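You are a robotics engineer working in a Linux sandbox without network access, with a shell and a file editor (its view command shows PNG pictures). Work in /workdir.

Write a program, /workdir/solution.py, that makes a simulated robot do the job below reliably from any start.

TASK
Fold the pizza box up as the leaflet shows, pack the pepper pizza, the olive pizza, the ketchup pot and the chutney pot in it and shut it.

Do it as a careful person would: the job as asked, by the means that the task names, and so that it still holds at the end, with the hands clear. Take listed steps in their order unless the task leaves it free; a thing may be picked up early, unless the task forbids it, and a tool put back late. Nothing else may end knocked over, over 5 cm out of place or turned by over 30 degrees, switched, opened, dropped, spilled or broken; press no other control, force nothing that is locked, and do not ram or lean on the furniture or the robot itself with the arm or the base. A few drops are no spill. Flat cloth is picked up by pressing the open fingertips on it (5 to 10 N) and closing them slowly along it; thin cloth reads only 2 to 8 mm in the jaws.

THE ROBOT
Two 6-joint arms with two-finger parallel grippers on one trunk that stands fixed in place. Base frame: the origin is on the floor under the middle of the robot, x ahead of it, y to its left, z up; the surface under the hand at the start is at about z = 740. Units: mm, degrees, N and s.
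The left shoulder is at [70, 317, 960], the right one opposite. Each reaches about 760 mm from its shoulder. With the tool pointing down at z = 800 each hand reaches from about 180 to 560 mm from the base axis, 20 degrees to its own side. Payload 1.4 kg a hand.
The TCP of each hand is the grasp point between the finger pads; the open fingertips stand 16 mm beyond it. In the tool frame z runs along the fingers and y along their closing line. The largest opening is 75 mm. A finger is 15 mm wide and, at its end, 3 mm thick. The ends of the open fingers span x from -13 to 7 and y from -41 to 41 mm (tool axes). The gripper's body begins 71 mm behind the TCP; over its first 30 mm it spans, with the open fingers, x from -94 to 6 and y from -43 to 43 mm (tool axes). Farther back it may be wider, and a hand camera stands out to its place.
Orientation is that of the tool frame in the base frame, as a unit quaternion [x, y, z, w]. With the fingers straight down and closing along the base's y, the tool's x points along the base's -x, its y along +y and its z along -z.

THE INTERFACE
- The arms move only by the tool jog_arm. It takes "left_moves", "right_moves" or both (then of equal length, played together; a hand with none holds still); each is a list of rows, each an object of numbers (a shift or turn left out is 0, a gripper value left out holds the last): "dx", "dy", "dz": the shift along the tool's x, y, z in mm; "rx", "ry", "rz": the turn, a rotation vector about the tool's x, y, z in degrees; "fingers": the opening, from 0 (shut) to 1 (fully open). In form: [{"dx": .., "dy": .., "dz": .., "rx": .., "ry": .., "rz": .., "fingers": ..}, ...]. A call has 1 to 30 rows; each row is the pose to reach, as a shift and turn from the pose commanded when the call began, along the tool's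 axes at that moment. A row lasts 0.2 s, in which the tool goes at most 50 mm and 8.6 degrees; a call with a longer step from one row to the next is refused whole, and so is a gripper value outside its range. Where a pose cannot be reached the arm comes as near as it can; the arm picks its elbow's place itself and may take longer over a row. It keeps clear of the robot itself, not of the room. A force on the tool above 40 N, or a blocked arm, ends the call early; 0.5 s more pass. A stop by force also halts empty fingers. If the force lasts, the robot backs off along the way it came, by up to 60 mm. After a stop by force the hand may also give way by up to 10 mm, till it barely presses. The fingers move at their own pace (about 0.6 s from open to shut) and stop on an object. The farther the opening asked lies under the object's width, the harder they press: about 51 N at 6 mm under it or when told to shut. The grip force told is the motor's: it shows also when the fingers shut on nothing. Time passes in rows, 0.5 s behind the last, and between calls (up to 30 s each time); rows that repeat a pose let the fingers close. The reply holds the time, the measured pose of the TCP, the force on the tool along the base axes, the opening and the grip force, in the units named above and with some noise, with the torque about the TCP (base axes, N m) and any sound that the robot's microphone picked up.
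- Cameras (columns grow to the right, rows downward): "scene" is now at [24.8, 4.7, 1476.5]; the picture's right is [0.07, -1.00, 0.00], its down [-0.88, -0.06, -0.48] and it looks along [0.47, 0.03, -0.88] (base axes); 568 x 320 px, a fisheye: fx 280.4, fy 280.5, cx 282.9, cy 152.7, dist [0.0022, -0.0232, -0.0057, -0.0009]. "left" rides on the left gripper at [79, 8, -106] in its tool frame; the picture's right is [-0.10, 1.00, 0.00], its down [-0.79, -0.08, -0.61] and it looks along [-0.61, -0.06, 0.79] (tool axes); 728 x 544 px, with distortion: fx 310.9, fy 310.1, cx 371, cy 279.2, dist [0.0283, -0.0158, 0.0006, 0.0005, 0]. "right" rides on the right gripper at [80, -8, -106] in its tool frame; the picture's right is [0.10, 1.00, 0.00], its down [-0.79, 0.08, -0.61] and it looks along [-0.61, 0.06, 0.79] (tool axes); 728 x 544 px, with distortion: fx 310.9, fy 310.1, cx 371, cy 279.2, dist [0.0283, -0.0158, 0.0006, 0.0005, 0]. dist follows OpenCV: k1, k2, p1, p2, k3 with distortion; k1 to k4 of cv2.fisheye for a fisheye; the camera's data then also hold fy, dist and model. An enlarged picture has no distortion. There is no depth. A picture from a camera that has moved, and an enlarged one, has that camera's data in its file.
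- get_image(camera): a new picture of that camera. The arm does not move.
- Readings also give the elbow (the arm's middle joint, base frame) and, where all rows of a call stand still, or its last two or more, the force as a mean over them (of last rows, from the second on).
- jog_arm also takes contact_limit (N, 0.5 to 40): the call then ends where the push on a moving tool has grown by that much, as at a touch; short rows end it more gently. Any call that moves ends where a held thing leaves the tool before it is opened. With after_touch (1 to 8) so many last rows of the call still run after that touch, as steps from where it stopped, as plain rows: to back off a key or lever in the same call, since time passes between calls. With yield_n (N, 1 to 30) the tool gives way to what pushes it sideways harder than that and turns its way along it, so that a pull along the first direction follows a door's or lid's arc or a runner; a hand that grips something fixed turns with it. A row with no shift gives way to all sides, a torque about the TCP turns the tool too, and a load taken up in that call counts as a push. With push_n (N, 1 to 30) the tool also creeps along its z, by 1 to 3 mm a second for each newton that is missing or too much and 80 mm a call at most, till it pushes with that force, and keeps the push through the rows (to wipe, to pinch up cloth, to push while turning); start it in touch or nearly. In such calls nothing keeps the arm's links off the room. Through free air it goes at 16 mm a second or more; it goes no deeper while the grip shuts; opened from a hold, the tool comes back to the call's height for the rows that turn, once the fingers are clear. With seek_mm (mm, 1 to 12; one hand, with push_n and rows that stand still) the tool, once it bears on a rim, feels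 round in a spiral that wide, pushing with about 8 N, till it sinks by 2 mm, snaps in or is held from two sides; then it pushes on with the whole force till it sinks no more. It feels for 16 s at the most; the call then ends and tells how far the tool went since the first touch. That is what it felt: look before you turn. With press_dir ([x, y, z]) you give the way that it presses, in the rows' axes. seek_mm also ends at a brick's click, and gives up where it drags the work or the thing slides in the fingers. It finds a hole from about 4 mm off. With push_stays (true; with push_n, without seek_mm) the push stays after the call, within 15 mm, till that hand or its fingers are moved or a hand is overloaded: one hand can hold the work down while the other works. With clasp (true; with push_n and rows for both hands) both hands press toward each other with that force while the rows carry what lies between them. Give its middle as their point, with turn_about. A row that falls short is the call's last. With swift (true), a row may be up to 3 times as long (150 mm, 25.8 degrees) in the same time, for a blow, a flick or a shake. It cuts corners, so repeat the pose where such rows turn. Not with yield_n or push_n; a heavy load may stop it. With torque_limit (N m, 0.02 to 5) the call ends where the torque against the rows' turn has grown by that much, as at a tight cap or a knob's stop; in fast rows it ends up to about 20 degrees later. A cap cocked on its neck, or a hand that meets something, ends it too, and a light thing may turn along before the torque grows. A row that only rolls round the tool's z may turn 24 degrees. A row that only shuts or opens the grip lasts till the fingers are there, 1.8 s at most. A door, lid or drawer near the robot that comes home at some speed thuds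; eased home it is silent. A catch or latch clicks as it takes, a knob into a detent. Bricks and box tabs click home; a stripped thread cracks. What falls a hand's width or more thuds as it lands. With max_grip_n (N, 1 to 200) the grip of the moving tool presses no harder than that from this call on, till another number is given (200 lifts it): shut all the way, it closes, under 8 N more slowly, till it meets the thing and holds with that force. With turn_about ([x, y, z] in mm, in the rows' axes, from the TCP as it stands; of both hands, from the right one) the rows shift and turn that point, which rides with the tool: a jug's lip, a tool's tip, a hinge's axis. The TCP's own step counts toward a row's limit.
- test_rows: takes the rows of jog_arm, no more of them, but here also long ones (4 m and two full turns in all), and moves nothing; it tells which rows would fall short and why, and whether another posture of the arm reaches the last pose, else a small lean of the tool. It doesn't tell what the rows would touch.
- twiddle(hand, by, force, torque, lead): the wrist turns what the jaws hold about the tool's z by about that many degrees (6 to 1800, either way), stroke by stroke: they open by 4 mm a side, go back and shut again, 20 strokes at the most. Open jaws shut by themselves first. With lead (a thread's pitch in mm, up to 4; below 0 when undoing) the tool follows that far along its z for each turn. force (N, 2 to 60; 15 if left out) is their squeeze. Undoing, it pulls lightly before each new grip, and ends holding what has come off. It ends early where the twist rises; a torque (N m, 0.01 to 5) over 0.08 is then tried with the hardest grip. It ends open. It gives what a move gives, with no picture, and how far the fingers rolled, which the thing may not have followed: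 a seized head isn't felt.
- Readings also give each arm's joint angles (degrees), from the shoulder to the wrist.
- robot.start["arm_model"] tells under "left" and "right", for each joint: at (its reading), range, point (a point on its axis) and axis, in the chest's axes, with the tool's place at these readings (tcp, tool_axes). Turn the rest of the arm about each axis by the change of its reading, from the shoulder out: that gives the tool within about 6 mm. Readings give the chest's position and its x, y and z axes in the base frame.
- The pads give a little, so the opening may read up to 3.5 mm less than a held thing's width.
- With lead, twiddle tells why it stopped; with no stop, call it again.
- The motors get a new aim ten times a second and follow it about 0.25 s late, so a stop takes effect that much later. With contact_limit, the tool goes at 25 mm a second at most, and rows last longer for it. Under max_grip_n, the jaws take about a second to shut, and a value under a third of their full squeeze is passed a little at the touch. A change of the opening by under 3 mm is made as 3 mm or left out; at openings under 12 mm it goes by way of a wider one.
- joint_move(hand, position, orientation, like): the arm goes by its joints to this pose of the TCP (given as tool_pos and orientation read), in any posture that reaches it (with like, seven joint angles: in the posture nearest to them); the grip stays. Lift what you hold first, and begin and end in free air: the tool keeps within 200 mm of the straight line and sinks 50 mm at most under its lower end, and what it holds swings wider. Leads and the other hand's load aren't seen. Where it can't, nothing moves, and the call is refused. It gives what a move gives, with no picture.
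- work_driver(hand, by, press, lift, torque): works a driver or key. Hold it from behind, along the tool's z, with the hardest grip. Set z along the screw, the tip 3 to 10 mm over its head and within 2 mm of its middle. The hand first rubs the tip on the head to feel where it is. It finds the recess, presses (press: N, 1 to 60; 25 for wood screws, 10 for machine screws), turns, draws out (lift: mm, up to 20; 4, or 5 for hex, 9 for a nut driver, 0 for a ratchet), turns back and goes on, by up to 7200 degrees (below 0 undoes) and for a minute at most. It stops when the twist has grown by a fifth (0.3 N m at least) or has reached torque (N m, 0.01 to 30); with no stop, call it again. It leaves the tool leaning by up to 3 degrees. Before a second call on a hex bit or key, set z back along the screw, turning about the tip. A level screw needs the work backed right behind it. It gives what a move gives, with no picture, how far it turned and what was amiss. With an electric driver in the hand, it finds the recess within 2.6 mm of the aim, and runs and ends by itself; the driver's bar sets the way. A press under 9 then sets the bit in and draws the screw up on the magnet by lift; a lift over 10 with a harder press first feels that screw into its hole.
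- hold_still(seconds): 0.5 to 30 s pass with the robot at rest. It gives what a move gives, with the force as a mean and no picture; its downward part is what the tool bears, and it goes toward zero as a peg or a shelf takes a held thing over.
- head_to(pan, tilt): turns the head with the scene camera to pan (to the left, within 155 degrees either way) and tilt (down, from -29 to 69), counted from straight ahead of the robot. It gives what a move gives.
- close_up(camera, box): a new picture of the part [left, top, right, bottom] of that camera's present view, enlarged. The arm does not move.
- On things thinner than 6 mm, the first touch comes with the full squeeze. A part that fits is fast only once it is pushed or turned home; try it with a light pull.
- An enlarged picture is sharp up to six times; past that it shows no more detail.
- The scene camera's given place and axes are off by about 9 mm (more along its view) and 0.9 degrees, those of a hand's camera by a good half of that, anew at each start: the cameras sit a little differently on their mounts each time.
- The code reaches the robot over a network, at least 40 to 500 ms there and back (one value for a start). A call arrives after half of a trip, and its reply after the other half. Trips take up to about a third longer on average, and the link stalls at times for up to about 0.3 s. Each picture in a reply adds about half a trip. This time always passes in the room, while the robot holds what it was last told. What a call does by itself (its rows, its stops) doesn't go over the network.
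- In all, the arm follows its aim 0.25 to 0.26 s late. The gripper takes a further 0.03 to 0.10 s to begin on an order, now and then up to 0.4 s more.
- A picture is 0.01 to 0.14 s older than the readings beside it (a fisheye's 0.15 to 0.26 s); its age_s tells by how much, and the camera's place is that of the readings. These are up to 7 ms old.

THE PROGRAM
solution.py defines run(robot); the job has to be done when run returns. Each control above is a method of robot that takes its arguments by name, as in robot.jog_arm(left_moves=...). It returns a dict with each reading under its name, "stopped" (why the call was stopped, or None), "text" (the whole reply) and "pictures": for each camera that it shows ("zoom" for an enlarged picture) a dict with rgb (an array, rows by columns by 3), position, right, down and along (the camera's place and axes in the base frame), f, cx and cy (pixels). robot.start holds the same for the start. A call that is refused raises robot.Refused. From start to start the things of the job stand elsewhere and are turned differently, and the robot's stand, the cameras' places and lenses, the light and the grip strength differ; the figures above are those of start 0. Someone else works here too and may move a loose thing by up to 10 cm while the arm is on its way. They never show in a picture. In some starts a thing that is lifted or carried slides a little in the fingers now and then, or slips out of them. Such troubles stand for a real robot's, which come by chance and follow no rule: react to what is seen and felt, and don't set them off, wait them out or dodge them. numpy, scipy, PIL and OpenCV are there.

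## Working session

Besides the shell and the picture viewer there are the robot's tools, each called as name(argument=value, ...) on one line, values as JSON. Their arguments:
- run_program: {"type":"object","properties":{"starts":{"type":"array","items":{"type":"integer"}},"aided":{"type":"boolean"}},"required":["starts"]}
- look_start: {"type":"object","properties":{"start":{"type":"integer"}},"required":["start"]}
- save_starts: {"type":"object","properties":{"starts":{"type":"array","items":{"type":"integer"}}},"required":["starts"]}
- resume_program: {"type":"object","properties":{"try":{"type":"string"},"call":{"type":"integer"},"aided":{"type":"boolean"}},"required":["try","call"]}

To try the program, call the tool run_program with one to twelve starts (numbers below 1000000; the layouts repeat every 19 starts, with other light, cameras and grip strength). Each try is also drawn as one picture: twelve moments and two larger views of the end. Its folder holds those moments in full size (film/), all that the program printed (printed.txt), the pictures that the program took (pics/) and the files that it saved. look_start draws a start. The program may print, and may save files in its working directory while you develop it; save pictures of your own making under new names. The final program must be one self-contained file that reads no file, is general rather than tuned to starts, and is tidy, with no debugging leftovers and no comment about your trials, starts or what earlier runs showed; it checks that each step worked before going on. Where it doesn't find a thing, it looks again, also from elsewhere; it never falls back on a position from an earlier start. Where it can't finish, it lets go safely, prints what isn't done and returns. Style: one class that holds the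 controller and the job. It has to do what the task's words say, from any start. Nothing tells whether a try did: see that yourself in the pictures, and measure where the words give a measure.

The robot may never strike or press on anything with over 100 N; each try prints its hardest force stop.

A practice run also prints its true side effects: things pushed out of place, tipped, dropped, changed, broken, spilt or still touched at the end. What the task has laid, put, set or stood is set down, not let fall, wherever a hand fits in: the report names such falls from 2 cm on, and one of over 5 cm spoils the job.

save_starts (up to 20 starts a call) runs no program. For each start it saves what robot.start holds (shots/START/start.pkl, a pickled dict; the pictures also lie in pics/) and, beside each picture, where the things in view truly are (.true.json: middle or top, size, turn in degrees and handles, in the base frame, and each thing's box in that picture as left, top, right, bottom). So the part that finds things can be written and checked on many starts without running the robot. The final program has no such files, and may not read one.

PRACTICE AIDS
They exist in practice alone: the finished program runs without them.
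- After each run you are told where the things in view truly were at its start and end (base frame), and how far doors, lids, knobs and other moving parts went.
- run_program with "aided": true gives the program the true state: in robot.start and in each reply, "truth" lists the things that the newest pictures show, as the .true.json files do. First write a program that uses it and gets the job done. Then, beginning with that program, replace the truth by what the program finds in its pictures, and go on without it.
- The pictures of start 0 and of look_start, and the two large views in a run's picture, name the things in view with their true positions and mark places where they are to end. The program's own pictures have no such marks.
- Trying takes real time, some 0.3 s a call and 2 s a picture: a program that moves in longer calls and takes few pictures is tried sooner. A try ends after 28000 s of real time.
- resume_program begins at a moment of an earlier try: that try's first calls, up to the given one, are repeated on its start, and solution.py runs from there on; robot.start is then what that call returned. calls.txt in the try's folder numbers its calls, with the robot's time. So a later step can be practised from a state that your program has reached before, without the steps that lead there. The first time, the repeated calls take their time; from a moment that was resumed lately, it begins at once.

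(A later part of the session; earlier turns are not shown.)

```bash
cd /workdir; cat src/g_slide.py src/h_pack.py
```

```text
    # ---------------------------------------------------------------- sliding the box

    def grip_options(self, sides, ys):
        """Ways to take an upright side from above."""
        options = []
        for side, y, lean, flip in itertools.product(sides, ys, (-32, -16, 0, 16, 32), (1, -1)):
            angle, sign = self.angles[side + ' side'], SIDES[side]
            place = self.on_panel(side + ' side', (sign * 131, y, CARD / 2))
            if angle > 55 and self.things_distance(self.in_room(place - sign * 18 * X)) > 4:
                axes = self.tool_axes(-sign * X, min(90 - angle, 5), lean, flip)
                options.append(self.option(axes, [place + 55 * Z, place], 30, cost=(lean / 60) ** 2, spot=place, side=side))
        skip = [name for name in PANELS if name.endswith('side') or self.lies_flat(name, self.angles) or abs(self.angles[name]) < 20 and name.endswith('ear')]
        return self.clear_of_card(options, self.angles, skip, 4) if options else []

    def drag_options(self):
        """Ways to press both open fingertips on the base of the flat blank."""
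        return [self.option(about(2, roll) @ self.tool_axes(Y, 0, lean), [(x, y, 60), (x, y, CARD)], OPEN, cost=1 + (lean / 30) ** 2,
                            spot=vec(x, y, CARD), foot=vec(x, y, 0))
                for x, y, roll, lean in itertools.product((-40, 40), (-40, 50), range(0, 360, 45), (-20, 0, 20))]

    def slide(self, goal):
        """Slides the box over the table toward a new place: by one of its sides, or the flat blank under the fingertips."""
        boxes = self.slide_path(goal)
        options = self.grip_options(SIDES, (-55, 0, 55)) or self.drag_options()
        plans = []
        for hand in HANDS:
            cost, q = self.rate(hand, options, boxes)
            cost[1:][abs(np.diff(q[:, :, 1, 5], axis=0)) > 90] = np.inf
            total = np.maximum.accumulate(cost) + 2.0 * np.arange(9)[::-1, None]
            total[:2] = np.inf
            last, best = np.unravel_index(total.argmin(), total.shape)
            plans.append((total[last, best], last, dict(options[best], hand=hand)))
        cost, last, way = min(plans, key=lambda plan: plan[0])
        if not np.isfinite(cost):
            raise Trouble('no hand can move the box')
        self.note('slide', cost, last, way)
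        hand, place, gripped = way['hand'], way['spot'], 'side' in way
        self.approach(way)
        frames = np.c_[self.resampled(boxes[:last + 1], 16), np.full(16, way['frame'][3])]
        frames[:, :3] += np.linspace(self.box - boxes[0], np.zeros(3), 16)
        if gripped:
            self.settle(hand, self.stroke(way, place + 30 * Z))
            self.move({hand: [self.stroke(way, place), self.stroke(way, place, opening=0)]}, 12, rest=4, max_grip_n=25)
            self.move({hand: [self.stroke(dict(way, frame=frame), place + 3 * Z, opening=0) for frame in frames]}, 14)
        else:
            self.settle(hand, self.stroke(way, place + 10 * Z))
            self.move({hand: [self.stroke(way, place - 3 * Z)]}, 5)
            place = self.felt(way)
            self.move({hand: [self.stroke(dict(way, frame=frame), place, -10 * Z) for frame in frames]}, 10)
            end = dict(way, frame=frames[-1])
            self.move({hand: [self.stroke(end, place + (place - self.felt(end)) * [1, 1, 0], -10 * Z)]}, 10)
        way['frame'] = frames[-1]
        for frame in frames:
            self.set_box(frame)
        if gripped:
            self.settle(hand, self.stroke(way, place + Z, opening=0))
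        self.st('slid', hand)
        self.move({hand: [self.stroke(way, place + Z)] * 3 + [self.stroke(way, place + 55 * Z)]}, 20)

    def shape_points(self, angles):
        """Points on the outlines of all panels, in the box frame."""
        points = np.vstack([shift + np.c_[outline, np.full(len(outline), CARD / 2)] @ axes.T
                            for outline, (axes, shift) in zip(self.outlines, self.panel_frames(angles).values())])
        points = points[np.argsort(-np.linalg.norm(points - points.mean(0), axis=1))]
        return points[np.unique(np.round(points / [22, 22, 60]), axis=0, return_index=True)[1]]

    def box_room(self, boxes, angles):
        """How much room the box has at these places: from other things, and from falling off the table."""
        origin, frame = self.box_frame(boxes)
        points = origin[..., None, :] + self.shape_points(angles) @ np.swapaxes(frame, -1, -2)
        borne = origin[..., None, :] + BORNE @ np.swapaxes(frame, -1, -2)
        near = self.things_distance(points, [name for name in self.things if name not in self.loose_things()])
        return np.minimum(np.minimum(self.room_distance(points + 0.2 * (points - TABLE) * Z), near).min(-1), self.table_room(borne).min(-1))

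    def table_room(self, points):
        pose, half = self.table
        return -box_distance((points[..., :2] - pose[:2]) @ about(2, pose[2])[:2, :2], -half, half)

    def slide_map(self):
        """A lattice of places round the box, the room that it has at each, and the fare for the cheapest slide there.
        Without a side to take it by, it can't be turned."""
        turns = 8 if self.grip_options(SIDES, (-55, 0, 55)) else 0
        steps = np.stack(np.meshgrid(np.arange(-17, 18), np.arange(-17, 18), np.arange(-turns, turns + 1), indexing='ij'), -1)
        boxes = self.box + steps * [20, 20, 7.5]
        room = np.array([self.box_room(layer, self.angles) for layer in boxes])
        toll = np.where(room > min(room[17, 17, turns] - 2, -3), np.clip(16 - room, 0, 20) ** 2 / 400, np.inf)
        strides = np.linalg.norm(np.moveaxis(np.indices((3, 3, 3)) - 1, 0, -1) * [0.08, 0.08, 0.11], axis=-1)
        fares = np.where(steps.any(-1), np.inf, 0)
        for _ in range(45):
            fares = np.minimum(fares, grey_erosion(fares, structure=-strides, mode='nearest') + toll)
        return boxes, room, fares

    def slide_path(self, goal):
        """Nine places along the cheapest slide toward a goal."""
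        boxes, _, fares = self.slide_map()
        index = np.array(np.unravel_index((np.linalg.norm(boxes - goal, axis=-1) + np.where(fares < np.inf, 0, 1e4)).argmin(), fares.shape))
        path = [boxes[tuple(index)]]
        while fares[tuple(index)] > 0:
            around = np.clip(index + np.array(list(itertools.product((-1, 0, 1), repeat=3))), 0, np.subtract(fares.shape, 1))
            index = around[fares[tuple(around.T)].argmin()]
            path.insert(0, boxes[tuple(index)])
        path = np.array(path)
        for _ in range(3):
            smooth = (path[:-2] + 2 * path[1:-1] + path[2:]) / 4
            roomy = self.box_room(smooth, self.angles) > np.minimum(self.box_room(path[1:-1], self.angles), 12) - 1
            path[1:-1][roomy] = smooth[roomy]
        return self.resampled(path, 9)

    @staticmethod
    def resampled(path, count):
        return np.transpose([np.interp(np.linspace(0, len(path) - 1, count), np.arange(len(path)), column) for column in path.T])

    def placements(self, *shapes):
        """Places that the box can be slid to, with room for these shapes too, and the fare for each."""
        boxes, room, fares = self.slide_map()
        keep = (fares < np.inf) & ((room > 6) | (fares == 0) & (self.table_room(self.in_room(BORNE)).min() >= 0))
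        boxes, room, fares = boxes[keep], room[keep], fares[keep]
        keep = (self.random.random(len(fares)) < 900 / len(fares)) | (fares == 0)
        boxes, room, fares = boxes[keep], room[keep], fares[keep]
        for angles in shapes:
            keep = self.box_room(boxes, angles) > np.where(fares > 0, 15, 4)
            boxes, room, fares = boxes[keep], room[keep], fares[keep]
        return boxes, fares + (fares > 0) * (1.2 + np.maximum(abs(boxes[:, 1] + 60) - 170, 0) / 100 + np.maximum(25 - room, 0) / 15)

    # ---------------------------------------------------------------- packing

    @staticmethod
    def relative(pose, frame):
        """A pose on the table (x, y, turn), seen from another."""
        return np.r_[(pose[:2] - frame[:2]) @ about(2, frame[2])[:2, :2], pose[2] - frame[2]]

    @staticmethod
    def absolute(pose, frame):
        return np.r_[frame[:2] + about(2, frame[2])[:2, :2] @ pose[:2], frame[2] + pose[2]]

    def loose_things(self):
        """The things that aren't in the box."""
        return [name for name, pose in self.things.items() if name == 'tray' or abs(self.relative(pose, self.box)[:2]).max() > 90]

    def grasp_options(self, name, step=30):
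        """Ways to hold a pizza or a pot, in its own frame."""
        middle, depth, opening, step = (18, 7, 70, 180) if name.endswith('pizza') else (29, 12, 66, step)
        options = []
        for roll, lean in itertools.product(range(0, 360, step), LEANS):
            axes = about(2, roll) @ self.tool_axes(Y, 0, lean)
            place = middle * Z + axes @ vec(2, 0, depth)
            options.append(self.option(axes, [place + 70 * Z, place], opening, cost=(lean / 35) ** 2, spot=place, lean=lean))
        return options

    def rim_options(self):
        """Ways to hold the tray by its rim, in its own frame."""
        spots = [(sign * 73, y, -sign * X) for sign in (1, -1) for y in (-115, -37, 61)]
        spots += [(x, sign * 148, -sign * Y) for sign in (1, -1) for x in (-45, 0, 45)]
        things = {name: self.relative(pose, self.things['tray']) for name, pose in self.things.items()}
        balls, options = self.hand_balls(26), []
        for (x, y, inward), back, lean, flip in itertools.product(spots, (0, 18), (-32, -16, 0, 16, 32), (1, -1)):
            place, axes = vec(x, y, 6 + abs(lean) / 12), self.tool_axes(inward, back, lean, flip)
            middles = place + (balls[:, :3] - TIP * Z) @ axes.T + TABLE * Z
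            room = (self.things_distance(middles, ['tray'], things) - balls[:, 3]).min()
            if room > 0:
                cost = (lean / 60) ** 2 + back / 40 + self.tightness(room, 0, 10) / 3
                options.append(self.option(axes, [place + 55 * Z, place], 26, cost=cost, spot=place))
        return options

    def tray_outline(self, trays):
        x, y = np.meshgrid(np.linspace(-75, 75, 5), np.linspace(-150, 150, 9))
        origin, frame = self.box_frame(trays)
        return origin[..., None, :] + np.c_[x.ravel(), y.ravel(), np.full(x.size, 2)] @ np.swapaxes(frame, -1, -2)

    def tray_moves(self):
        """Places that the tray can be drawn to: their fares, and for the best holds their costs and the arm's balls on the way."""
        tray = self.things['tray']
        moves = np.array(list(itertools.product(np.arange(-300, 31, 30.0), np.arange(-270, 271, 30.0), (-50, -25, 0, 25, 50))))
        moves = moves[np.argsort(np.linalg.norm(moves, axis=1))]
        for share in (1, 0.6, 0.3):
            outline = self.tray_outline(tray + share * moves)
            room = np.minimum(self.room_distance(outline + 30 * Z), self.table_room(outline) + 55).min(-1)
            moves = moves[room >= min(room[0] - 2 + 10 * share, 12)]
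        costs, balls = [], []
        for hand in HANDS:
            cost, q = self.rate(hand, self.rim_options(), tray + moves, ())
            cost = np.where(abs(q[:, :, 1, 5] - q[0, :, 1, 5]) < 90, np.maximum(cost, cost[0]), np.inf)
            best = np.argsort(cost)[:, :5]
            costs.append(np.take_along_axis(cost, best, 1))
            balls.append(self.arm_balls(hand, np.linspace(q[0, best, 1], q[np.arange(len(q))[:, None], best, 1], 3, axis=2), 26))
        costs = np.concatenate(costs, 1) + 2.5 + np.linalg.norm(moves * [1, 1, 2.4], axis=1)[:, None] / 120
        costs[0] = 0
        keep = costs.min(1) < np.inf
        return tray + moves[keep], costs[keep], np.concatenate([middles for middles, _ in balls], 1)[keep], balls[0][1]

    def plan_packing(self, names):
        """Where the box and the tray have to stand for a hand to reach both. The first of the things counts most."""
        trays, rim_costs, rim_balls, radii = self.tray_moves()
        boxes, fares = self.placements()
        totals = rim_costs.min(1)[:, None] + fares
        for name in names:
            options, pose = self.grasp_options(name, 60), self.relative(self.things[name], trays[0])
            picks = [self.absolute(pose, tray if (abs(pose[:2]) < [75, 150]).all() else trays[0]) for tray in trays]
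            puts = [self.absolute(vec(*PLACES[name], 0), box) for box in boxes]
            cost = np.inf if name == names[0] else 4
            snug = self.snugness(options, self.absolute(vec(*PLACES[name], 0), self.box)[None], [name], -10)
            for hand in HANDS:
                pick, put = (self.rate(hand, options, np.array(poses), ())[0] for poses in (picks, puts))
                put += snug
                pick, put = (part.reshape(len(part), -1, len(LEANS)).min(1) for part in (pick, put))
                cost = np.minimum(cost, (pick[:, None] + put).min(-1))
            totals = totals + cost
        best = (totals[0].min(), boxes[totals[0].argmin()], trays[0])
        for m in np.argsort(totals[1:].min(1)) + 1:
            chosen = np.nonzero(totals[m] < best[0])[0]
            if len(chosen) == 0:
                break
            origin, frame = self.box_frame(boxes[chosen])
            tray_room, hand_room = (box_distance((points.reshape(-1, 3) - origin[:, None]) @ frame, *OPEN_BOX).reshape(-1, *points.shape[:-1])
                                    for points in (self.tray_outline(np.linspace(trays[0], trays[m], 4)[1:]), rim_balls[m]))
            total = totals[m, chosen] + self.tightness(tray_room.min((1, 2)), 8, 28)
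            total += (rim_costs[m] - rim_costs[m].min() + self.tightness((hand_room - radii).min((2, 3)), 3, 15)).min(1)
            best = min(best, (total.min(), boxes[chosen[total.argmin()]], trays[m]), key=lambda plan: plan[0])
        return best

    def draw_tray(self, goal):
        """Slides the tray by its rim."""
        start, options, plans = self.things['tray'], self.rim_options(), []
        for hand in HANDS:
            cost, q = self.rate(hand, options, np.linspace(start, goal, 3), ())
            cost = cost + self.snugness(options, np.linspace(start, goal, 3), self.things)
            cost = np.where(np.ptp(q[:, :, 1, 5], axis=0) < 90, cost.max(0), np.inf)
            plans.append((cost.min(), dict(options[cost.argmin()], hand=hand)))
        cost, way = min(plans, key=lambda plan: plan[0])
        if not np.isfinite(cost):
            raise Trouble('no hand can move the tray')
        self.note('tray', cost, way)
        hand, place = way['hand'], way['spot']

        def hold(tray, opening, height=0.0):
            return self.stroke(dict(way, frame=tray), place + height * Z, opening=opening)

        self.park(OTHER[hand])
        self.travel(hand, hold(start, 26, 55), rest=2)
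        start = self.sight(hand, 'tray')
        self.settle(hand, hold(start, 26, 18))
        self.move({hand: [hold(start, 26, -1)]}, 5, rest=2)
        lift = max(self.fingertip(hand)[2] - TABLE - place[2], 0)
        self.move({hand: [hold(start, 0, lift)]}, rest=6, max_grip_n=40)
        self.st(f'rim {lift:.1f}', hand)
        held = self.reading[hand + '_grip_width'] > 0.8
        if held:
            self.home = start if self.home is None else self.home
            self.move({hand: [hold(tray, 0, lift + 2.5) for tray in np.linspace(start, goal, 16)]}, 8, rest=2)
            self.st('drawn', hand)
            for name, pose in self.things.items():
                if (abs(self.relative(pose, start)[:2]) < [75, 150]).all():
                    self.things[name] = self.absolute(self.relative(pose, start), goal)
            self.things['tray'] = goal
        end = goal if held else start
        self.move({hand: [hold(end, 18, lift + 1)] * 3 + [hold(end, 18, 55)]}, 15)

    def sight(self, hand, name):
        """The pose of the tray, a pizza or a pot as the hand over it sees it."""
        view, known = self.picture(hand), self.things[name]
        others = {other: self.things[other] for other in PLACES if other != name}
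        pose, score = self.find_tray(view, known, 50) if name == 'tray' else self.find_thing(view, name, known, 60, others)
        if score < (0.1 if name == 'tray' else LIKENESS) or abs(pose - known)[:2].max() > 25:
            raise Trouble(f'the {name} is not where it was')
        return np.r_[pose[:2], known[2] + (not name.endswith('pot')) * ((pose[2] - known[2] + 90) % 180 - 90)]

    def snugness(self, options, poses, skip, wider=0):
        """The cost of how near the hand comes to the card and to other things, for each option at each of these poses."""
        balls = self.hand_balls(options[0]['opening'] + wider)
        middles = np.array([o['tcp'][:, None] + balls[:, :3] @ o['axes'].transpose(0, 2, 1) for o in options])
        middles = np.array([origin + middles @ frame.T for origin, frame in zip(*self.box_frame(poses))])
        distance = np.minimum(self.things_distance(middles, skip), self.card_distance(self.in_box(middles), self.angles, ['base']))
        return self.tightness((distance - balls[:, 3]).min((-1, -2)), -1, 8) / 2

    def plan_carry(self, name):
        """The grasp for a thing, and its pose in the box."""
        options = self.grasp_options(name)
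        turns = (0, 180) if name.endswith('pizza') else range(0, 360, 30)
        poses = np.array([self.things[name]] + [self.absolute(vec(*PLACES[name], angle), self.box) for angle in turns])
        plans = []
        for hand in HANDS:
            cost, q = self.rate(hand, options, poses, ())
            cost[0] += self.snugness(options, poses[:1], [name, 'tray'])[0]
            cost[1:] += self.snugness(options, poses[1:], [name], -10)
            total = cost[0] + cost[1:] + abs(q[1:, :, 0, 5] - q[0, :, 0, 5]) / 300
            slot, best = np.unravel_index(total.argmin(), total.shape)
            plans.append((total[slot, best], dict(options[best], hand=hand), poses[1 + slot]))
        return min(plans, key=lambda plan: plan[0])

    def carry(self, name, way, goal):
        """Puts a thing into the box. Tells whether the hand kept it all the way."""
        hand, place, start = way['hand'], way['spot'], self.things[name]
        width = SIZES[name.split()[-1]][1]

        def hold(pose, opening, height=0.0):
            return self.stroke(dict(way, frame=pose), place + height * Z, opening=opening)

        def holding():
            return width - 15 < self.reading[hand + '_grip_width'] < width + 8

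        self.park(OTHER[hand])
        self.travel(hand, hold(start, way['opening'], 70), rest=2)
        start = self.sight(hand, name)
        self.settle(hand, hold(start, way['opening'], 30))
        self.settle(hand, hold(start, way['opening']), 8)
        self.move({hand: [hold(start, 0)]}, rest=12, max_grip_n=3 if name.endswith('pizza') else 6)
        self.st('grasp', hand)
        if not holding():
            self.move({hand: [hold(start, way['opening'])] * 3 + [hold(start, way['opening'], 70)]})
            return False
        ends = hold(start, 0, 68), hold(goal, 0, 68)
        between = np.linspace(*ends, 12)
        position, axes, _ = self.chain(hand, between[:, :6])
        level = axes[0] @ np.eye(3)
        rows = []
        for tcp, tool in zip(np.linspace(position[0], position[-1], 12), axes):
            swing = np.degrees(np.arctan2(np.cross(level[:, 1], tool[:, 1])[2], level[:, 1] @ tool[:, 1]))
            rows.append(np.r_[self.solve(hand, tcp, about(2, swing) @ level), 0])
        kept = self.move({hand: rows}, 16, holding=True) and holding()
        if kept:
            self.peek(hand)
            self.settle(hand, hold(goal, 0, 40))
            kept = self.move({hand: [hold(goal, 0, -1)]}, 5, rest=2, holding=True) and holding()
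        self.st('set', hand)
        here = np.r_[self.aimed_joints(hand), width + 10]
        self.move({hand: [here] * 4})
        self.anchor(hand)
        position, axes = self.pose(hand)
        self.move({hand: [np.r_[self.solve(hand, position + height * Z, axes), width + 10] for height in (15, 40, 70)]}, 15)
        if kept:
            self.things[name] = goal
        return kept
```

```bash
cd /workdir; ls runs | tail -30; cat tmp/g; cat src/x_dev.py | cut -c1-200; cat tmp/q1.py
```

```text
082_start48
082_start50
082_start52
082_start53
082_start55
083_start48
083_start50
083_start53
083_start55
083_start58
083_start62
083_start65
083_start66
083_start68
083_start70
083_start73
083_start75
084_start73
085_start48
085_start50
085_start53
085_start55
085_start58
085_start62
085_start65
085_start66
085_start68
085_start70
085_start73
085_start75
#!/bin/bash
# g RUN_startN from to [egrep pattern] : compact log between call numbers
awk -v a=$2 -v b=$3 '{n=substr($1,2)+0; if(n>=a&&n<=b) print}' /workdir/runs/$1/log.txt | grep -v -e '   B' -e '^\[[0-9 s]*\] KEY jog_arm stopped' -e 'stops so far' -e '] snap' -e '] SAVED' -e '   outer' | grep -E "${4:-.}" | sed -E 's/^\[([0-9]+) [0-9]+s\]/\1/; s/ tip / /; s/np.float64//g; s/array//g; s/; the commanded pose is now the measured one//; s/, approached as far as the arm can//; s/ lag \[[^]]*\]//; s/\[ +/[/g; s/ +/ /g; s/\. / /g; s/\.\]/]/g; s/ cpu [0-9]+//; s/stopped in row//; s/ \(1 is at the shoulder\)//' | cut -c1-${5:-170}

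import pickle, time, base64, zlib
np.set_printoptions(precision=1, suppress=True, linewidth=220)
SHORT={'lid flap':'flap','left lid wing':'left wing','right lid wing':'right wing'}
KNOWN={'mean force','time_s','tool_pos','orientation','contact_force','wrist_torque','grip_width','gripper_force','joint angles','elbow','chest position','chest axes','head pan, tilt','stopped','text'
def ab(n): return ''.join(w[0] for w in n.split()).upper()
class Dev(PizzaBoxJob):
    SNAP=True
    def __init__(s, robot):
        s.T={}; s.calls=0; s.out=open('log.txt','w'); s.rec=[]; s.truth(robot.start); super().__init__(robot)
    def truth(s,r):
        for t in r.get('truth',[]) or []: s.T[t['name']]=t
        s.seen=[t['name'] for t in r.get('truth',[]) or []]; s.when=getattr(s,'when',{}); s.when.update({SHORT.get(n[10:],n[10:]):s.calls for n in s.seen}); s.fresh=[n for n,c in s.when.items() if 0<=
    def call(s,control,**kw):
        r=super().call(control,**kw); s.calls+=1; s.truth(r)
        if r.get('stopped'): s.log('STOPPED',r['stopped'][:70],[(r[h+'_contact_force'],s.in_box(s.fingertip(h))) for h in HANDS if h in r['stopped']] if s.box is not None else '')
        for k in r:
            if 'joints allow' not in k and k not in KNOWN and k.replace('left_','').replace('right_','') not in KNOWN and control not in('get_image','close_up'): s.log('KEY',control,k,str(r[k])[:150])
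        return r
    def log(s,*a): print(f'[{s.calls} {s.reading["time_s"]:.0f}s]',*a,file=s.out,flush=True)
    def tang(s): return {SHORT.get(n[10:],n[10:]):t['now'] for n,t in s.T.items() if 'now' in t and n.startswith('pizza box')}
    def tbox(s): b=s.T.get('pizza box'); return vec(*b['centre'][:2],b['yaw']) if b else s.box
    def state(s): return ' '.join(f"{''.join(w[0] for w in n.split()).upper()}={a:.0f}" for n,a in s.tang().items() if abs(a-s.__dict__.setdefault('shown',{}).get(n,0))>1.5 and not s.shown.__setitem__
    def st(s,tag,h,finger=0):
        fr=s.box_frame()[1]; s.log(tag,h[0],'tip',s.in_box(s.fingertip(h,finger)),'F',s.force(h)@fr,'lag',(s.aimed_joints(h)-s.joints(h))[3:],'w',s.reading[h+'_grip_width'],'g',s.reading[h+'_gripper_f
    def snap(s,P=(0,0,20),n=62):
        if not s.SNAP: return
        u=np.clip(s.project(s.placed(s.overview),s.in_room([P]))[0][0],[n,n],[568-n,320-n]); s.call('close_up',camera='scene',box=[int(x) for x in(u[0]-n,u[1]-n,u[0]+n,u[1]+n)]); s.log('snap')
    def keep(s):
        s.rec.append((s.calls,s.tbox(),s.tang(),{h:s.joints(h) for h in HANDS},dict(s.opening))); pickle.dump(s.rec,open('rec.pkl','wb'))
    def save(s,tag):
        d={k:v for k,v in s.__dict__.items() if k not in('robot','out','rim','borders','reading','rec','picture','checkpoint','get_ready')}; d['reading']={k:v for k,v in s.reading.items() if k not in(
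        pickle.dump(d,open(f'state_{tag}.pkl','wb')); s.log('SAVED',tag,'call',s.calls)
    def restore(s,blob):
        d=pickle.loads(zlib.decompress(base64.b64decode(blob))); s.__dict__.update(d); s.adrift={h:True for h in HANDS}
    def route(s,h,goal,opening):
        t=time.process_time()
        try: return super().route(h,goal,opening)
        finally:
            if time.process_time()-t>1.5: s.log('route cpu',h,round(time.process_time()-t,1),s.clearance(h,np.array([s.aimed_joints(h),goal]),opening),s.aimed_joints(h),goal)
    def trace(s,h,l,e): pass
    def final(s): s.shown={}; return s.state()
    def settle(s,h,goal,*a):
        super().settle(h,goal,*a); e=s.pose(h)[0]-s.chain(h,goal[:6])[0]
        if np.linalg.norm(e)>3: s.log('UNSETTLED',h,e@s.box_frame()[1],'q',s.joints(h),'lack',goal[:6]-s.joints(h),'trim',s.trim[h],'F',s.force(h))
    def show(s,*a): s.st(*a)
import sys,time,glob; sys.path.insert(0,'/workdir/tmp')
from dbg import *
def first(run,pat): return sorted(glob.glob(f'runs/{run}/state_*{pat}*'),key=lambda p:int(p.split('state_')[1].split('_')[0]))[0]
j=loadstate(first('085_start50','raise'))
for b,l in((34,-36),(34,0),(44,-24)):
    p,ax=j.lid_pose(dict(x=0,lean=l,flip=1,back=b),0,0,184); q=j.stroke(dict(hand='right',opening=0,finger=0),p,axes=ax)[:6]
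    P,A,_=j.chain('right',q+np.vstack([np.zeros(6),.01*np.eye(6)])); T=P+A@vec(0,0,TIP); J=((T[1:]-T[0])/np.radians(.01)@j.box_frame()[1]).T/1000
    K=np.linalg.inv(J/STIFFNESS@J.T)/1000; print(b,l,q,'F for 4mm down',K@[0,0,4],'for 8mm in',K@[0,8,0])
j=loadstate(first('085_start68','raise')); print(j.box,j.things['tray'],j.home)
shapes=[{**j.angles,'lid':a} for a in (15,30,50,75)]
B,F=j.placements(*shapes); W,H=j.shut_options(),j.wall_options(); B0,F0=j.placements()
print(len(B),len(B0),[np.isfinite(j.rate(h,W,B)[0].min(1)).sum() for h in HANDS],[np.isfinite(j.rate(h,W,B0)[0].min(1)).sum() for h in HANDS],[np.isfinite(j.rate(h,H,B)[0].min(1)).sum() for h in HANDS])
print(B.min(0),B.max(0),B0.min(0),B0.max(0))
cv2.imwrite('tmp/t.png',top(j,k=.45))
def why(j,W,B,hand='right'):
    origin, frame = j.box_frame(B); frame=frame[:,None,None]
    tcp = origin[:, None, None] + apply(frame, [o['tcp'] for o in W]); q=j.solve(hand,tcp,frame@np.array([o['axes'] for o in W]))
    m=j.joint_margin(hand,q); mid,r=j.arm_balls(hand,q,0)
    plat=(box_distance(j.arm_balls(hand,q-j.offsets[hand],0)[0],*PLATFORM)-14-r).min(-1); room=(j.room_distance(mid)-r).min(-1)
    sc=np.minimum(np.minimum(m*2,plat),room)
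    for k in range(m.shape[-1]): print(k,'best for this waypoint',sc[...,k].max().round(1),end=' | ')
    print()
    for flat in np.argsort(-sc.min(-1).ravel())[:4]:
        b,o=np.unravel_index(flat,sc.shape[:2]); print(B[b],{a:W[o][a] for a in('x','lean','flip','back')},'m',m[b,o].round(),'plat',plat[b,o].round(),'room',room[b,o].round())
why(j,W,B); why(j,W,B0)
```

```bash
cd /workdir; ls runs/085_start62 | head -80 | tr '\n' ' '; echo; cat runs/085_start62/printed.txt | head -20 | cut -c1-200; grep -n -E 'packing|tray|SAVED' runs/085_start62/log.txt | tail -30 | cut -c1-220
```

```text
calls.txt film film.png log.txt pics printed.txt rec_0037_001.pkl rec_0039_002.pkl rec_0039_003.pkl rec_0040_004.pkl rec_0042_005.pkl rec_0042_006.pkl rec_0044_007.pkl rec_0054_008.pkl rec_0069_009.pkl rec_0074_010.pkl rec_0083_011.pkl rec_0095_012.pkl rec_0099_013.pkl rec_0101_014.pkl rec_0101_015.pkl rec_0104_016.pkl rec_0114_017.pkl rec_0120_018.pkl rec_0128_019.pkl rec_0140_020.pkl rec_0144_021.pkl rec_0146_022.pkl rec_0146_023.pkl rec_0149_024.pkl rec_0159_025.pkl rec_0161_026.pkl rec_0161_027.pkl rec_0164_028.pkl rec_0171_029.pkl rec_0190_030.pkl rec_0192_031.pkl rec_0192_032.pkl rec_0195_033.pkl rec_0202_034.pkl rec_0215_035.pkl rec_0217_036.pkl rec_0217_037.pkl rec_0220_038.pkl rec_0228_039.pkl rec_0246_040.pkl rec_0284_041.pkl rec_0286_042.pkl rec_0286_043.pkl rec_0289_044.pkl rec_0296_045.pkl rec_0313_046.pkl rec_0315_047.pkl rec_0315_048.pkl rec_0318_049.pkl rec_0334_050.pkl rec_0336_051.pkl rec_0336_052.pkl rec_0339_053.pkl rec_0346_054.pkl rec_0360_055.pkl rec_0362_056.pkl rec_0362_057.pkl rec_0365_058.pkl rec_0378_059.pkl rec_0380_060.pkl rec_0380_061.pkl rec_0383_062.pkl rec_0390_063.pkl rec_0404_064.pkl rec_0406_065.pkl rec_0406_066.pkl rec_0409_067.pkl rec_0422_068.pkl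 rec_0424_069.pkl rec_0424_070.pkl rec_0427_071.pkl rec_0438_072.pkl rec_0453_073.pkl rec_0470_074.pkl 
pack the pepper pizza: no hand can get at it
pack the pepper pizza: no hand can get at it
pack the pepper pizza: the pepper pizza is not where it was
pack the pepper pizza: no hand can get at it
pack the pepper pizza: no hand can get at it
pack the pepper pizza: no hand can get at it
Not done: pack the pepper pizza; pack the olive pizza; pack the ketchup pot; pack the chutney pot; put the tray back; raise the back wall; shut the lid; press the lid home
305:[511 999s] SAVED 511_fold_the_flap call 511
354:[594 1124s] tray seen scene 0.22 [ 2.6 -3.6]
360:[595 1124s] SAVED 595_fold_the_left_wing call 595
366:[610 1162s] tray seen scene 0.22 [ 2.6 -3.6]
418:[707 1302s] tray seen scene 0.22 [ 2.6 -3.6]
425:[708 1302s] SAVED 708_fold_the_right_wing call 708
426:[708 1302s] packing pack the pepper pizza inf 6.72 [439.4   2.1 150.2] [530.  280.  148.1] box [479.4  22.1 142.7] cpu 150
431:[724 1340s] tray seen scene 0.22 [ 2.6 -3.6]
436:[725 1340s] tray pack the pepper pizza 0.45 l{'spot': [73.0, 61.0, 6.0]} box [442.4   1.4 149.6] cpu 154
437:[728 1349s] tray seen left 0.12 [ 5.1 -1.2]
441:[739 1369s] tray seen scene 0.23 [-0.1 -3.9]
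453:[754 1397s] tray seen scene 0.23 [-0.1 -3.9]
459:[755 1397s] SAVED 755_pack_the_pepper_pizza call 755
460:[755 1397s] packing pack the pepper pizza inf 0.67 [442.2   1.  149.6] [530. 278. 150.] box [442.2   1.  149.6] cpu 163
463:[757 1397s] tray seen scene 0.23 [-0.1 -3.9]
469:[758 1397s] SAVED 758_pack_the_pepper_pizza call 758
470:[758 1397s] packing pack the pepper pizza inf 0.67 [442.1   1.  149.6] [530. 278. 150.] box [442.1   1.  149.6] cpu 170
473:[760 1397s] tray seen scene 0.23 [-0.1 -3.9]
479:[761 1397s] SAVED 761_pack_the_pepper_pizza call 761
484:[771 1428s] tray seen scene 0.23 [-0.1 -3.9]
490:[772 1428s] SAVED 772_pack_the_pepper_pizza call 772
491:[772 1428s] packing pack the pepper pizza inf 1.47 [442.1   1.  149.6] [530. 278. 150.] box [442.1   1.  149.6] cpu 179
494:[774 1428s] tray seen scene 0.23 [-0.1 -3.9]
500:[775 1428s] SAVED 775_pack_the_pepper_pizza call 775
501:[775 1428s] packing pack the pepper pizza inf 1.47 [442.1   1.  149.6] [530. 278. 150.] box [442.1   1.  149.6] cpu 185
504:[777 1428s] tray seen scene 0.23 [-0.1 -3.9]
510:[778 1428s] SAVED 778_pack_the_pepper_pizza call 778
511:[778 1428s] packing pack the pepper pizza inf 1.47 [442.1   1.  149.6] [530. 278. 150.] box [442.1   1.  149.6] cpu 192
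514:[780 1428s] tray seen scene 0.23 [-0.1 -3.9]
520:[781 1428s] SAVED 781_pack_the_pepper_pizza call 781
```

```bash
cd /workdir; cat tmp/dbg.py; cat dev/base1.py | cut -c1-260; cat tmp/recv.py
```

```text
import sys,pickle,numpy as np,cv2,os,io
sys.path.insert(0,'/workdir'); import solution as S
from util import sheet
from solution import *
class Rb:
    Refused=Exception
    def __init__(s,r): s.start=r
def loadstate(p,cls=None):
    d=pickle.load(open(p,'rb')); j=(cls or S.PizzaBoxJob)(Rb(d['reading'])); j.__dict__.update(d); j.note=j.log=lambda *a:print(*a); return j
def top(j,boxes=(),arms=(),k=.32):
    im=np.full((int(1150*k),int(1700*k),3),255,np.uint8)
    def px(P): P=np.asarray(P); return np.int32(np.stack([(850-P[...,1])*k,(1000-P[...,0])*k],-1))
    def line(P,c): cv2.polylines(im,[px(P)],True,c,1,cv2.LINE_AA)
    def rect(pose,h): o,a=j.box_frame(np.array(pose,float)); return o+np.c_[np.array(h)*[[1,1],[-1,1],[-1,-1],[1,-1]],[0]*4]@a.T
    line(rect(*j.table),(0,100,200)); line(rect((23,0,0),(144,395)),(0,0,0))
    for n,p in j.things.items(): line(rect(p,np.array(SIZES[n.split()[-1]][:2])/2),(0,150,0))
    for n,(o,yaw,lo,hi,lean) in j.obstacles.items(): line(o+np.array([[lo[0],lo[1],0],[hi[0],lo[1],0],[hi[0],hi[1],0],[lo[0],hi[1],0]])@about(2,yaw).T,(255,0,255))
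    for b,c in zip([j.box,*boxes],[(255,0,0),(0,0,255),(0,150,150)]*9):
        o,a=j.box_frame(np.array(b,float))
        for n,(ax,sh) in j.panel_frames(j.angles).items(): ol=np.array(PANELS[n][3]); line(o+(sh+np.c_[ol,[0]*len(ol)]@ax.T)@a.T,c)
    for h,q,w in arms:
        for m,r in zip(*j.arm_balls(h,q,w)): cv2.circle(im,tuple(px(m).tolist()),int(r*k),(90,90,90),1)
    return im
class E(Dev):
    """aided runs log the truth beside what the program sees (USE=2), or let it stand in (USE=0); views are recorded"""
    USE=2; zero=None; last='ready'
    def fake(s): return type(s.robot).__name__=='Fake'
    def aided(s): return 'pizza box' in s.T
    def note(s,tag,*a):
        def f(x):
            if isinstance(x,dict): return x['hand'][0]+str({k:(np.round(v,1).tolist() if k=='spot' else v) for k,v in x.items() if k in('flip','lean','x','most','askew','back','spot','side')})
            return np.round(x,2) if x is not None else ''
        s.log(tag,s.undone[0],*map(f,a),'box',s.box,'cpu',round(time.process_time()))
    def checkpoint(s,what):
        what=s.undone[0]; s.log('LOOKED',what,s.final(),'SEEN',' '.join(f"{ab(n)}{a:.0f}" for n,a in s.angles.items() if abs(a)>3)); s.save(str(s.calls)+'_'+what.replace(' ','_'))
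    def let_go(s):
        import sys; s.log('TROUBLE',repr(sys.exc_info()[1])); super().let_go()
    def mapped(s,n):
        t=s.T[n]; z=s.zero or (s.box,s.box); p=s.absolute(s.relative(vec(*t['centre'][:2],t['yaw']),z[0]),z[1]); return p
    def calibrate(s):
        fits,tips=super().calibrate()
        if s.aided(): s.zero=(s.tbox(),s.box.copy())
        s.log('calibrated',s.box-s.tbox(),{c:(len(f),tips.get(c) is not None,round(abs(s.misfits(f,tips.get(c),s.offsets[c],s.mounts[c],s.box))[12:].max(),1)) for c,f in fits.items()})
    def view_of(s,camera,raw):
        v=super().view_of(camera,raw); v['call']=s.calls; return v
    def record(s,kind,view,**k):
        if s.fake(): return
        s.recs=getattr(s,'recs',0)+1
        st={a:getattr(s,a) for a in('box','angles','doubts','things','obstacles','table','palette','opening','offsets','mounts','locked')}
        png=cv2.imencode('.png',view['rgb'])[1]
        pickle.dump(dict(kind=kind,undone=s.undone[0],view={a:b for a,b in view.items() if a!='rgb'},png=png,state=st,q={h:s.joints(h) for h in HANDS},fresh=s.fresh,
            tbox=s.mapped('pizza box') if s.aided() else s.box,tang=s.tang(),tthings={n:s.mapped(n) for n in list(PLACES)+['serving tray'] if n in s.T},**k),open(f'rec_{s.calls:04d}_{s.recs:03d}.pkl','wb'))
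    def peek(s,h): pass
    def fit_box(s,view,doubts,doubt=11.):
        if s.fake(): return np.r_[s.box[:3],0],dict(s.angles),90
        if view.get('recorded') is None: s.record('box',view,doubt=doubt); view['recorded']=s.recs
        q,B,sc=super().fit_box(view,doubts,doubt)
        if not s.aided(): s.log('fit',view['recorded'],view['camera'],doubt,q-np.r_[s.box,0],{ab(n):round(B[n]) for n in B if doubts[n]>3},round(sc)); return q,B,sc
        p=s.mapped('pizza box'); p[2]=s.box[2]+(p[2]-s.box[2]+180)%360-180
        A={**s.angles,**{n:a for n,a in s.tang().items() if n in s.fresh}}
        bad={ab(n):(round(A[n]),round(B[n])) for n in A if n in s.fresh and doubts[n]>3 and abs(A[n]-B[n])>9}
        miss=bad or (abs(q[:3]-p)>[10,10,4]).any(); s.log('MISS' if miss else 'fit',view['recorded'],view['camera'],doubt,q-np.r_[p,0],{ab(n):round(B[n]-A[n]) for n in A if doubts[n]>3},bad,round(sc))
        return (np.r_[p,0],A,90) if s.USE==0 else (q,B,sc)
    def find_thing(s,view,n,*a):
        p,sc=super().find_thing(view,n,*a)
        if view.get('recorded') is None: s.record('thing',view,name=n,args=a); view['recorded']=s.recs
        if sc>.2: s.log('thing',view['recorded'],view['camera'],n,round(float(sc),2),(p-s.mapped(n))[:2] if n in s.T else p)
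        return p,sc
    def find_tray(s,view,*a):
        p,sc=super().find_tray(view,*a); s.log('tray seen',view['camera'],round(float(sc),2),(p-s.mapped('serving tray'))[:2] if 'serving tray' in s.T and s.zero else p); return p,sc
    def sight(s,h,n): return s.things[n] if s.fake() else super().sight(h,n)
    def look_at_things(s):
        if not(s.fake() and len(s.things)>1): super().look_at_things()
import sys,pickle,cv2,numpy as np,glob
ims=[]
for a in sys.argv[2:]:
    f=glob.glob('/workdir/runs/'+a)[0]
    im=cv2.imread(f) if f.endswith('png') else cv2.imdecode(pickle.load(open(f,'rb'))['png'],1)[...,::-1]
    h=int(sys.argv[1]); ims.append(cv2.resize(im,(int(im.shape[1]*h/im.shape[0]),h),interpolation=cv2.INTER_AREA))
cv2.imwrite('/workdir/tmp/t.png',np.hstack(ims))
```

```bash
cd /workdir; tmp/g 085_start62 708 900 '' 190 | grep -v -E 'thing .* (olive|ketchup|chutney)' | head -70; ls runs/085_start62/state*; ls runs/085_start62/rec_07*
```

```text
708 thing 102 scene pepper pizza 0.47 [3.8 -2.4]
708 LOOKED fold the right wing RFE=90 IW=98 WT=81 FW=90 RS=90 RBE=86 RW=98 LBE=86 LS=89 LW=98 F=55 LFE=90 box[484 20 143] SEEN FW90 WT84 IW96 F55 RS90 RFE90 RBE85 RW98 LS90 LFE90 LBE87 LW99
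708 packing pack the pepper pizza inf 6.72 [439.4 2.1 150.2] [530 280 148.1] box [479.4 22.1 142.7]
708 slide pack the pepper pizza 0.0 8 l{'spot': [101.6, -55.0, 30.9], 'side': 'right'} box [479.4 22.1 142.7]
711 fit 104 left 11.0 [-0.1 1.1 -1 0.6] {} {} 74
719 slid l [100.2 -55.1 32.2] F [-4.9 -0.3 -1.1] w 2.4 g 24.4 box[447 -1 150]
723 fit 105 scene 11.0 [1.9 0.9 -0.7 -0 ] {} {} 82
724 tray seen scene 0.22 [2.6 -3.6]
725 thing 106 scene pepper pizza 0.47 [3.8 -2.4]
725 tray pack the pepper pizza 0.45 l{'spot': [73.0, 61.0, 6.0]} box [442.4 1.4 149.6]
728 tray seen left 0.12 [5.1 -1.2]
732 rim 0.0 l [-50.6 -226.8 5 ] F [10.3 4.6 3.1] w 2.7 g 34.8 box[447 -1 150]
734 drawn l [138.8 -227.2 5.2] F [-6.9 -2.7 -3.7] w 2.7 g 34.7 box[447 -1 150]
738 fit 108 scene 11.0 [1.7 0.6 -0.7 -0.1] {} {} 82
739 tray seen scene 0.23 [-0.1 -3.9]
740 thing 109 scene pepper pizza 0.59 [3.4 -2.4]
740 plan pack the pepper pizza 0.83 l{'spot': [-0.5, 0.0, 10.7], 'lean': -20} box [442.2 1.1 149.6]
743 thing 111 left pepper pizza 0.63 [4.8 1.1]
747 grasp l [77.1 -394.2 9 ] F [-4.7 -4.7 0.3] w 47.4 g 2.5 box[447 -1 150]
748 STOPPED  12 (left hand): the held thing left the tool; the comma [([-0.8, 0.0, 1.0], ([58.8, -311.6, 74.9]))]
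748 set l [58.8 -311.6 74.9] F [0.7 0.4 1 ] w 18.0 g 0.1 box[447 -1 150]
753 fit 112 scene 11.0 [1.7 0.6 -0.7 -0 ] {} {} 82
754 tray seen scene 0.23 [-0.1 -3.9]
755 thing 113 scene pepper pizza 0.34 [-23.9 -31.9]
755 LOOKED pack the pepper pizza RFE=90 IW=98 WT=81 FW=90 RS=90 RBE=86 RW=98 LBE=86 LS=89 LW=98 F=55 LFE=90 box[447 -1 150] SEEN FW90 WT84 IW96 F55 RS90 RFE90 RBE86 RW99 LS90 LFE90 LBE87 LW1
755 packing pack the pepper pizza inf 0.67 [442.2 1 149.6] [530 278 150] box [442.2 1 149.6]
755 TROUBLE Trouble('no hand can get at it')
756 fit 115 scene 11.0 [1.7 0.6 -0.7 -0 ] {} {} 82
757 tray seen scene 0.23 [-0.1 -3.9]
758 thing 116 scene pepper pizza 0.34 [-23.9 -31.9]
758 LOOKED pack the pepper pizza RFE=90 IW=98 WT=81 FW=90 RS=90 RBE=86 RW=98 LBE=86 LS=89 LW=98 F=55 LFE=90 box[447 -1 150] SEEN FW90 WT84 IW96 F55 RS90 RFE90 RBE86 RW99 LS90 LFE90 LBE87 LW1
758 packing pack the pepper pizza inf 0.67 [442.1 1 149.6] [530 278 150] box [442.1 1 149.6]
758 TROUBLE Trouble('no hand can get at it')
759 fit 118 scene 11.0 [1.6 0.6 -0.7 -0 ] {} {} 82
760 tray seen scene 0.23 [-0.1 -3.9]
761 thing 119 scene pepper pizza 0.34 [-23.9 -31.9]
761 LOOKED pack the pepper pizza RFE=90 IW=98 WT=81 FW=90 RS=90 RBE=86 RW=98 LBE=86 LS=89 LW=98 F=55 LFE=90 box[447 -1 150] SEEN FW90 WT84 IW96 F55 RS90 RFE90 RBE86 RW99 LS90 LFE90 LBE87 LW1
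761 plan pack the pepper pizza 1.15 l{'spot': [0.8, -0.0, 10.8], 'lean': -10} box [442.1 1 149.6]
764 thing 121 left pepper pizza 0.31 [11.8 8 ]
764 TROUBLE Trouble('the pepper pizza is not where it was')
770 fit 122 scene 11.0 [1.7 0.6 -0.7 -0 ] {} {} 82
771 tray seen scene 0.23 [-0.1 -3.9]
772 thing 123 scene pepper pizza 0.34 [-23.9 -31.9]
772 LOOKED pack the pepper pizza RFE=90 IW=98 WT=81 FW=90 RS=90 RBE=86 RW=98 LBE=86 LS=89 LW=98 F=55 LFE=90 box[447 -1 150] SEEN FW90 WT84 IW96 F55 RS90 RFE90 RBE86 RW99 LS90 LFE90 LBE87 LW1
772 packing pack the pepper pizza inf 1.47 [442.1 1 149.6] [530 278 150] box [442.1 1 149.6]
772 TROUBLE Trouble('no hand can get at it')
773 fit 125 scene 11.0 [1.6 0.5 -0.7 -0 ] {} {} 82
774 tray seen scene 0.23 [-0.1 -3.9]
775 thing 126 scene pepper pizza 0.34 [-23.9 -31.9]
775 LOOKED pack the pepper pizza RFE=90 IW=98 WT=81 FW=90 RS=90 RBE=86 RW=98 LBE=86 LS=89 LW=98 F=55 LFE=90 box[447 -1 150] SEEN FW90 WT84 IW96 F55 RS90 RFE90 RBE86 RW99 LS90 LFE90 LBE87 LW1
775 packing pack the pepper pizza inf 1.47 [442.1 1 149.6] [530 278 150] box [442.1 1 149.6]
775 TROUBLE Trouble('no hand can get at it')
776 fit 128 scene 11.0 [1.6 0.5 -0.7 -0 ] {} {} 82
777 tray seen scene 0.23 [-0.1 -3.9]
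778 thing 129 scene pepper pizza 0.34 [-23.9 -31.9]
778 LOOKED pack the pepper pizza RFE=90 IW=98 WT=81 FW=90 RS=90 RBE=86 RW=98 LBE=86 LS=89 LW=98 F=55 LFE=90 box[447 -1 150] SEEN FW90 WT84 IW96 F55 RS90 RFE90 RBE86 RW99 LS90 LFE90 LBE87 LW1
778 packing pack the pepper pizza inf 1.47 [442.1 1 149.6] [530 278 150] box [442.1 1 149.6]
778 TROUBLE Trouble('no hand can get at it')
779 fit 131 scene 11.0 [1.6 0.5 -0.7 -0 ] {} {} 82
780 tray seen scene 0.23 [-0.1 -3.9]
781 thing 132 scene pepper pizza 0.34 [-23.9 -31.9]
781 LOOKED pack the pepper pizza RFE=90 IW=98 WT=81 FW=90 RS=90 RBE=86 RW=98 LBE=86 LS=89 LW=98 F=55 LFE=90 box[447 -1 150] SEEN FW90 WT84 IW96 F55 RS90 RFE90 RBE86 RW99 LS90 LFE90 LBE87 LW1
781 END ['pack the pepper pizza'] RFE=90 IW=98 WT=81 FW=90 RS=90 RBE=86 RW=98 LBE=86 LS=89 LW=98 F=55 LFE=90 box[447 -1 150]
runs/085_start62/state_101_fold_the_right_side.pkl
runs/085_start62/state_146_fold_the_left_side.pkl
runs/085_start62/state_192_turn_in_the_left_front_ear.pkl
runs/085_start62/state_217_turn_in_the_right_front_ear.pkl
runs/085_start62/state_286_lock_the_front_wall.pkl
runs/085_start62/state_315_turn_in_the_left_back_ear.pkl
runs/085_start62/state_362_turn_in_the_left_back_ear.pkl
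runs/085_start62/state_406_turn_in_the_right_back_ear.pkl
runs/085_start62/state_42_find_the_blank.pkl
runs/085_start62/state_511_fold_the_flap.pkl
runs/085_start62/state_595_fold_the_left_wing.pkl
runs/085_start62/state_708_fold_the_right_wing.pkl
runs/085_start62/state_755_pack_the_pepper_pizza.pkl
runs/085_start62/state_758_pack_the_pepper_pizza.pkl
runs/085_start62/state_761_pack_the_pepper_pizza.pkl
runs/085_start62/state_772_pack_the_pepper_pizza.pkl
runs/085_start62/state_775_pack_the_pepper_pizza.pkl
runs/085_start62/state_778_pack_the_pepper_pizza.pkl
runs/085_start62/state_781_pack_the_pepper_pizza.pkl
runs/085_start62/rec_0702_100.pkl
runs/085_start62/rec_0706_101.pkl
runs/085_start62/rec_0708_102.pkl
runs/085_start62/rec_0708_103.pkl
runs/085_start62/rec_0711_104.pkl
runs/085_start62/rec_0723_105.pkl
runs/085_start62/rec_0725_106.pkl
runs/085_start62/rec_0725_107.pkl
runs/085_start62/rec_0738_108.pkl
runs/085_start62/rec_0740_109.pkl
runs/085_start62/rec_0740_110.pkl
runs/085_start62/rec_0743_111.pkl
runs/085_start62/rec_0753_112.pkl
runs/085_start62/rec_0755_113.pkl
runs/085_start62/rec_0755_114.pkl
runs/085_start62/rec_0756_115.pkl
runs/085_start62/rec_0758_116.pkl
runs/085_start62/rec_0758_117.pkl
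runs/085_start62/rec_0759_118.pkl
runs/085_start62/rec_0761_119.pkl
runs/085_start62/rec_0761_120.pkl
runs/085_start62/rec_0764_121.pkl
runs/085_start62/rec_0770_122.pkl
runs/085_start62/rec_0772_123.pkl
runs/085_start62/rec_0772_124.pkl
runs/085_start62/rec_0773_125.pkl
runs/085_start62/rec_0775_126.pkl
runs/085_start62/rec_0775_127.pkl
runs/085_start62/rec_0776_128.pkl
runs/085_start62/rec_0778_129.pkl
runs/085_start62/rec_0778_130.pkl
runs/085_start62/rec_0779_131.pkl
runs/085_start62/rec_0781_132.pkl
runs/085_start62/rec_0781_133.pkl
```

```bash
cd /workdir; python tmp/recv.py 400 '085_start62/rec_0743*' '085_start62/rec_0755_113*' '085_start62/rec_0764*'; grep -n -A6 '^747\|^748' runs/085_start62/calls.txt | cut -c1-300 | head
```

```text
747:747 1385.2 s jog_arm
748:748 1389.3 s jog_arm
749-749 1390.9 s jog_arm
750-750 1391.7 s joint_move
751-751 1393.6 s jog_arm
752-752 1397.4 s jog_arm
753-753 1397.5 s close_up
754-754 1398.5 s close_up
```

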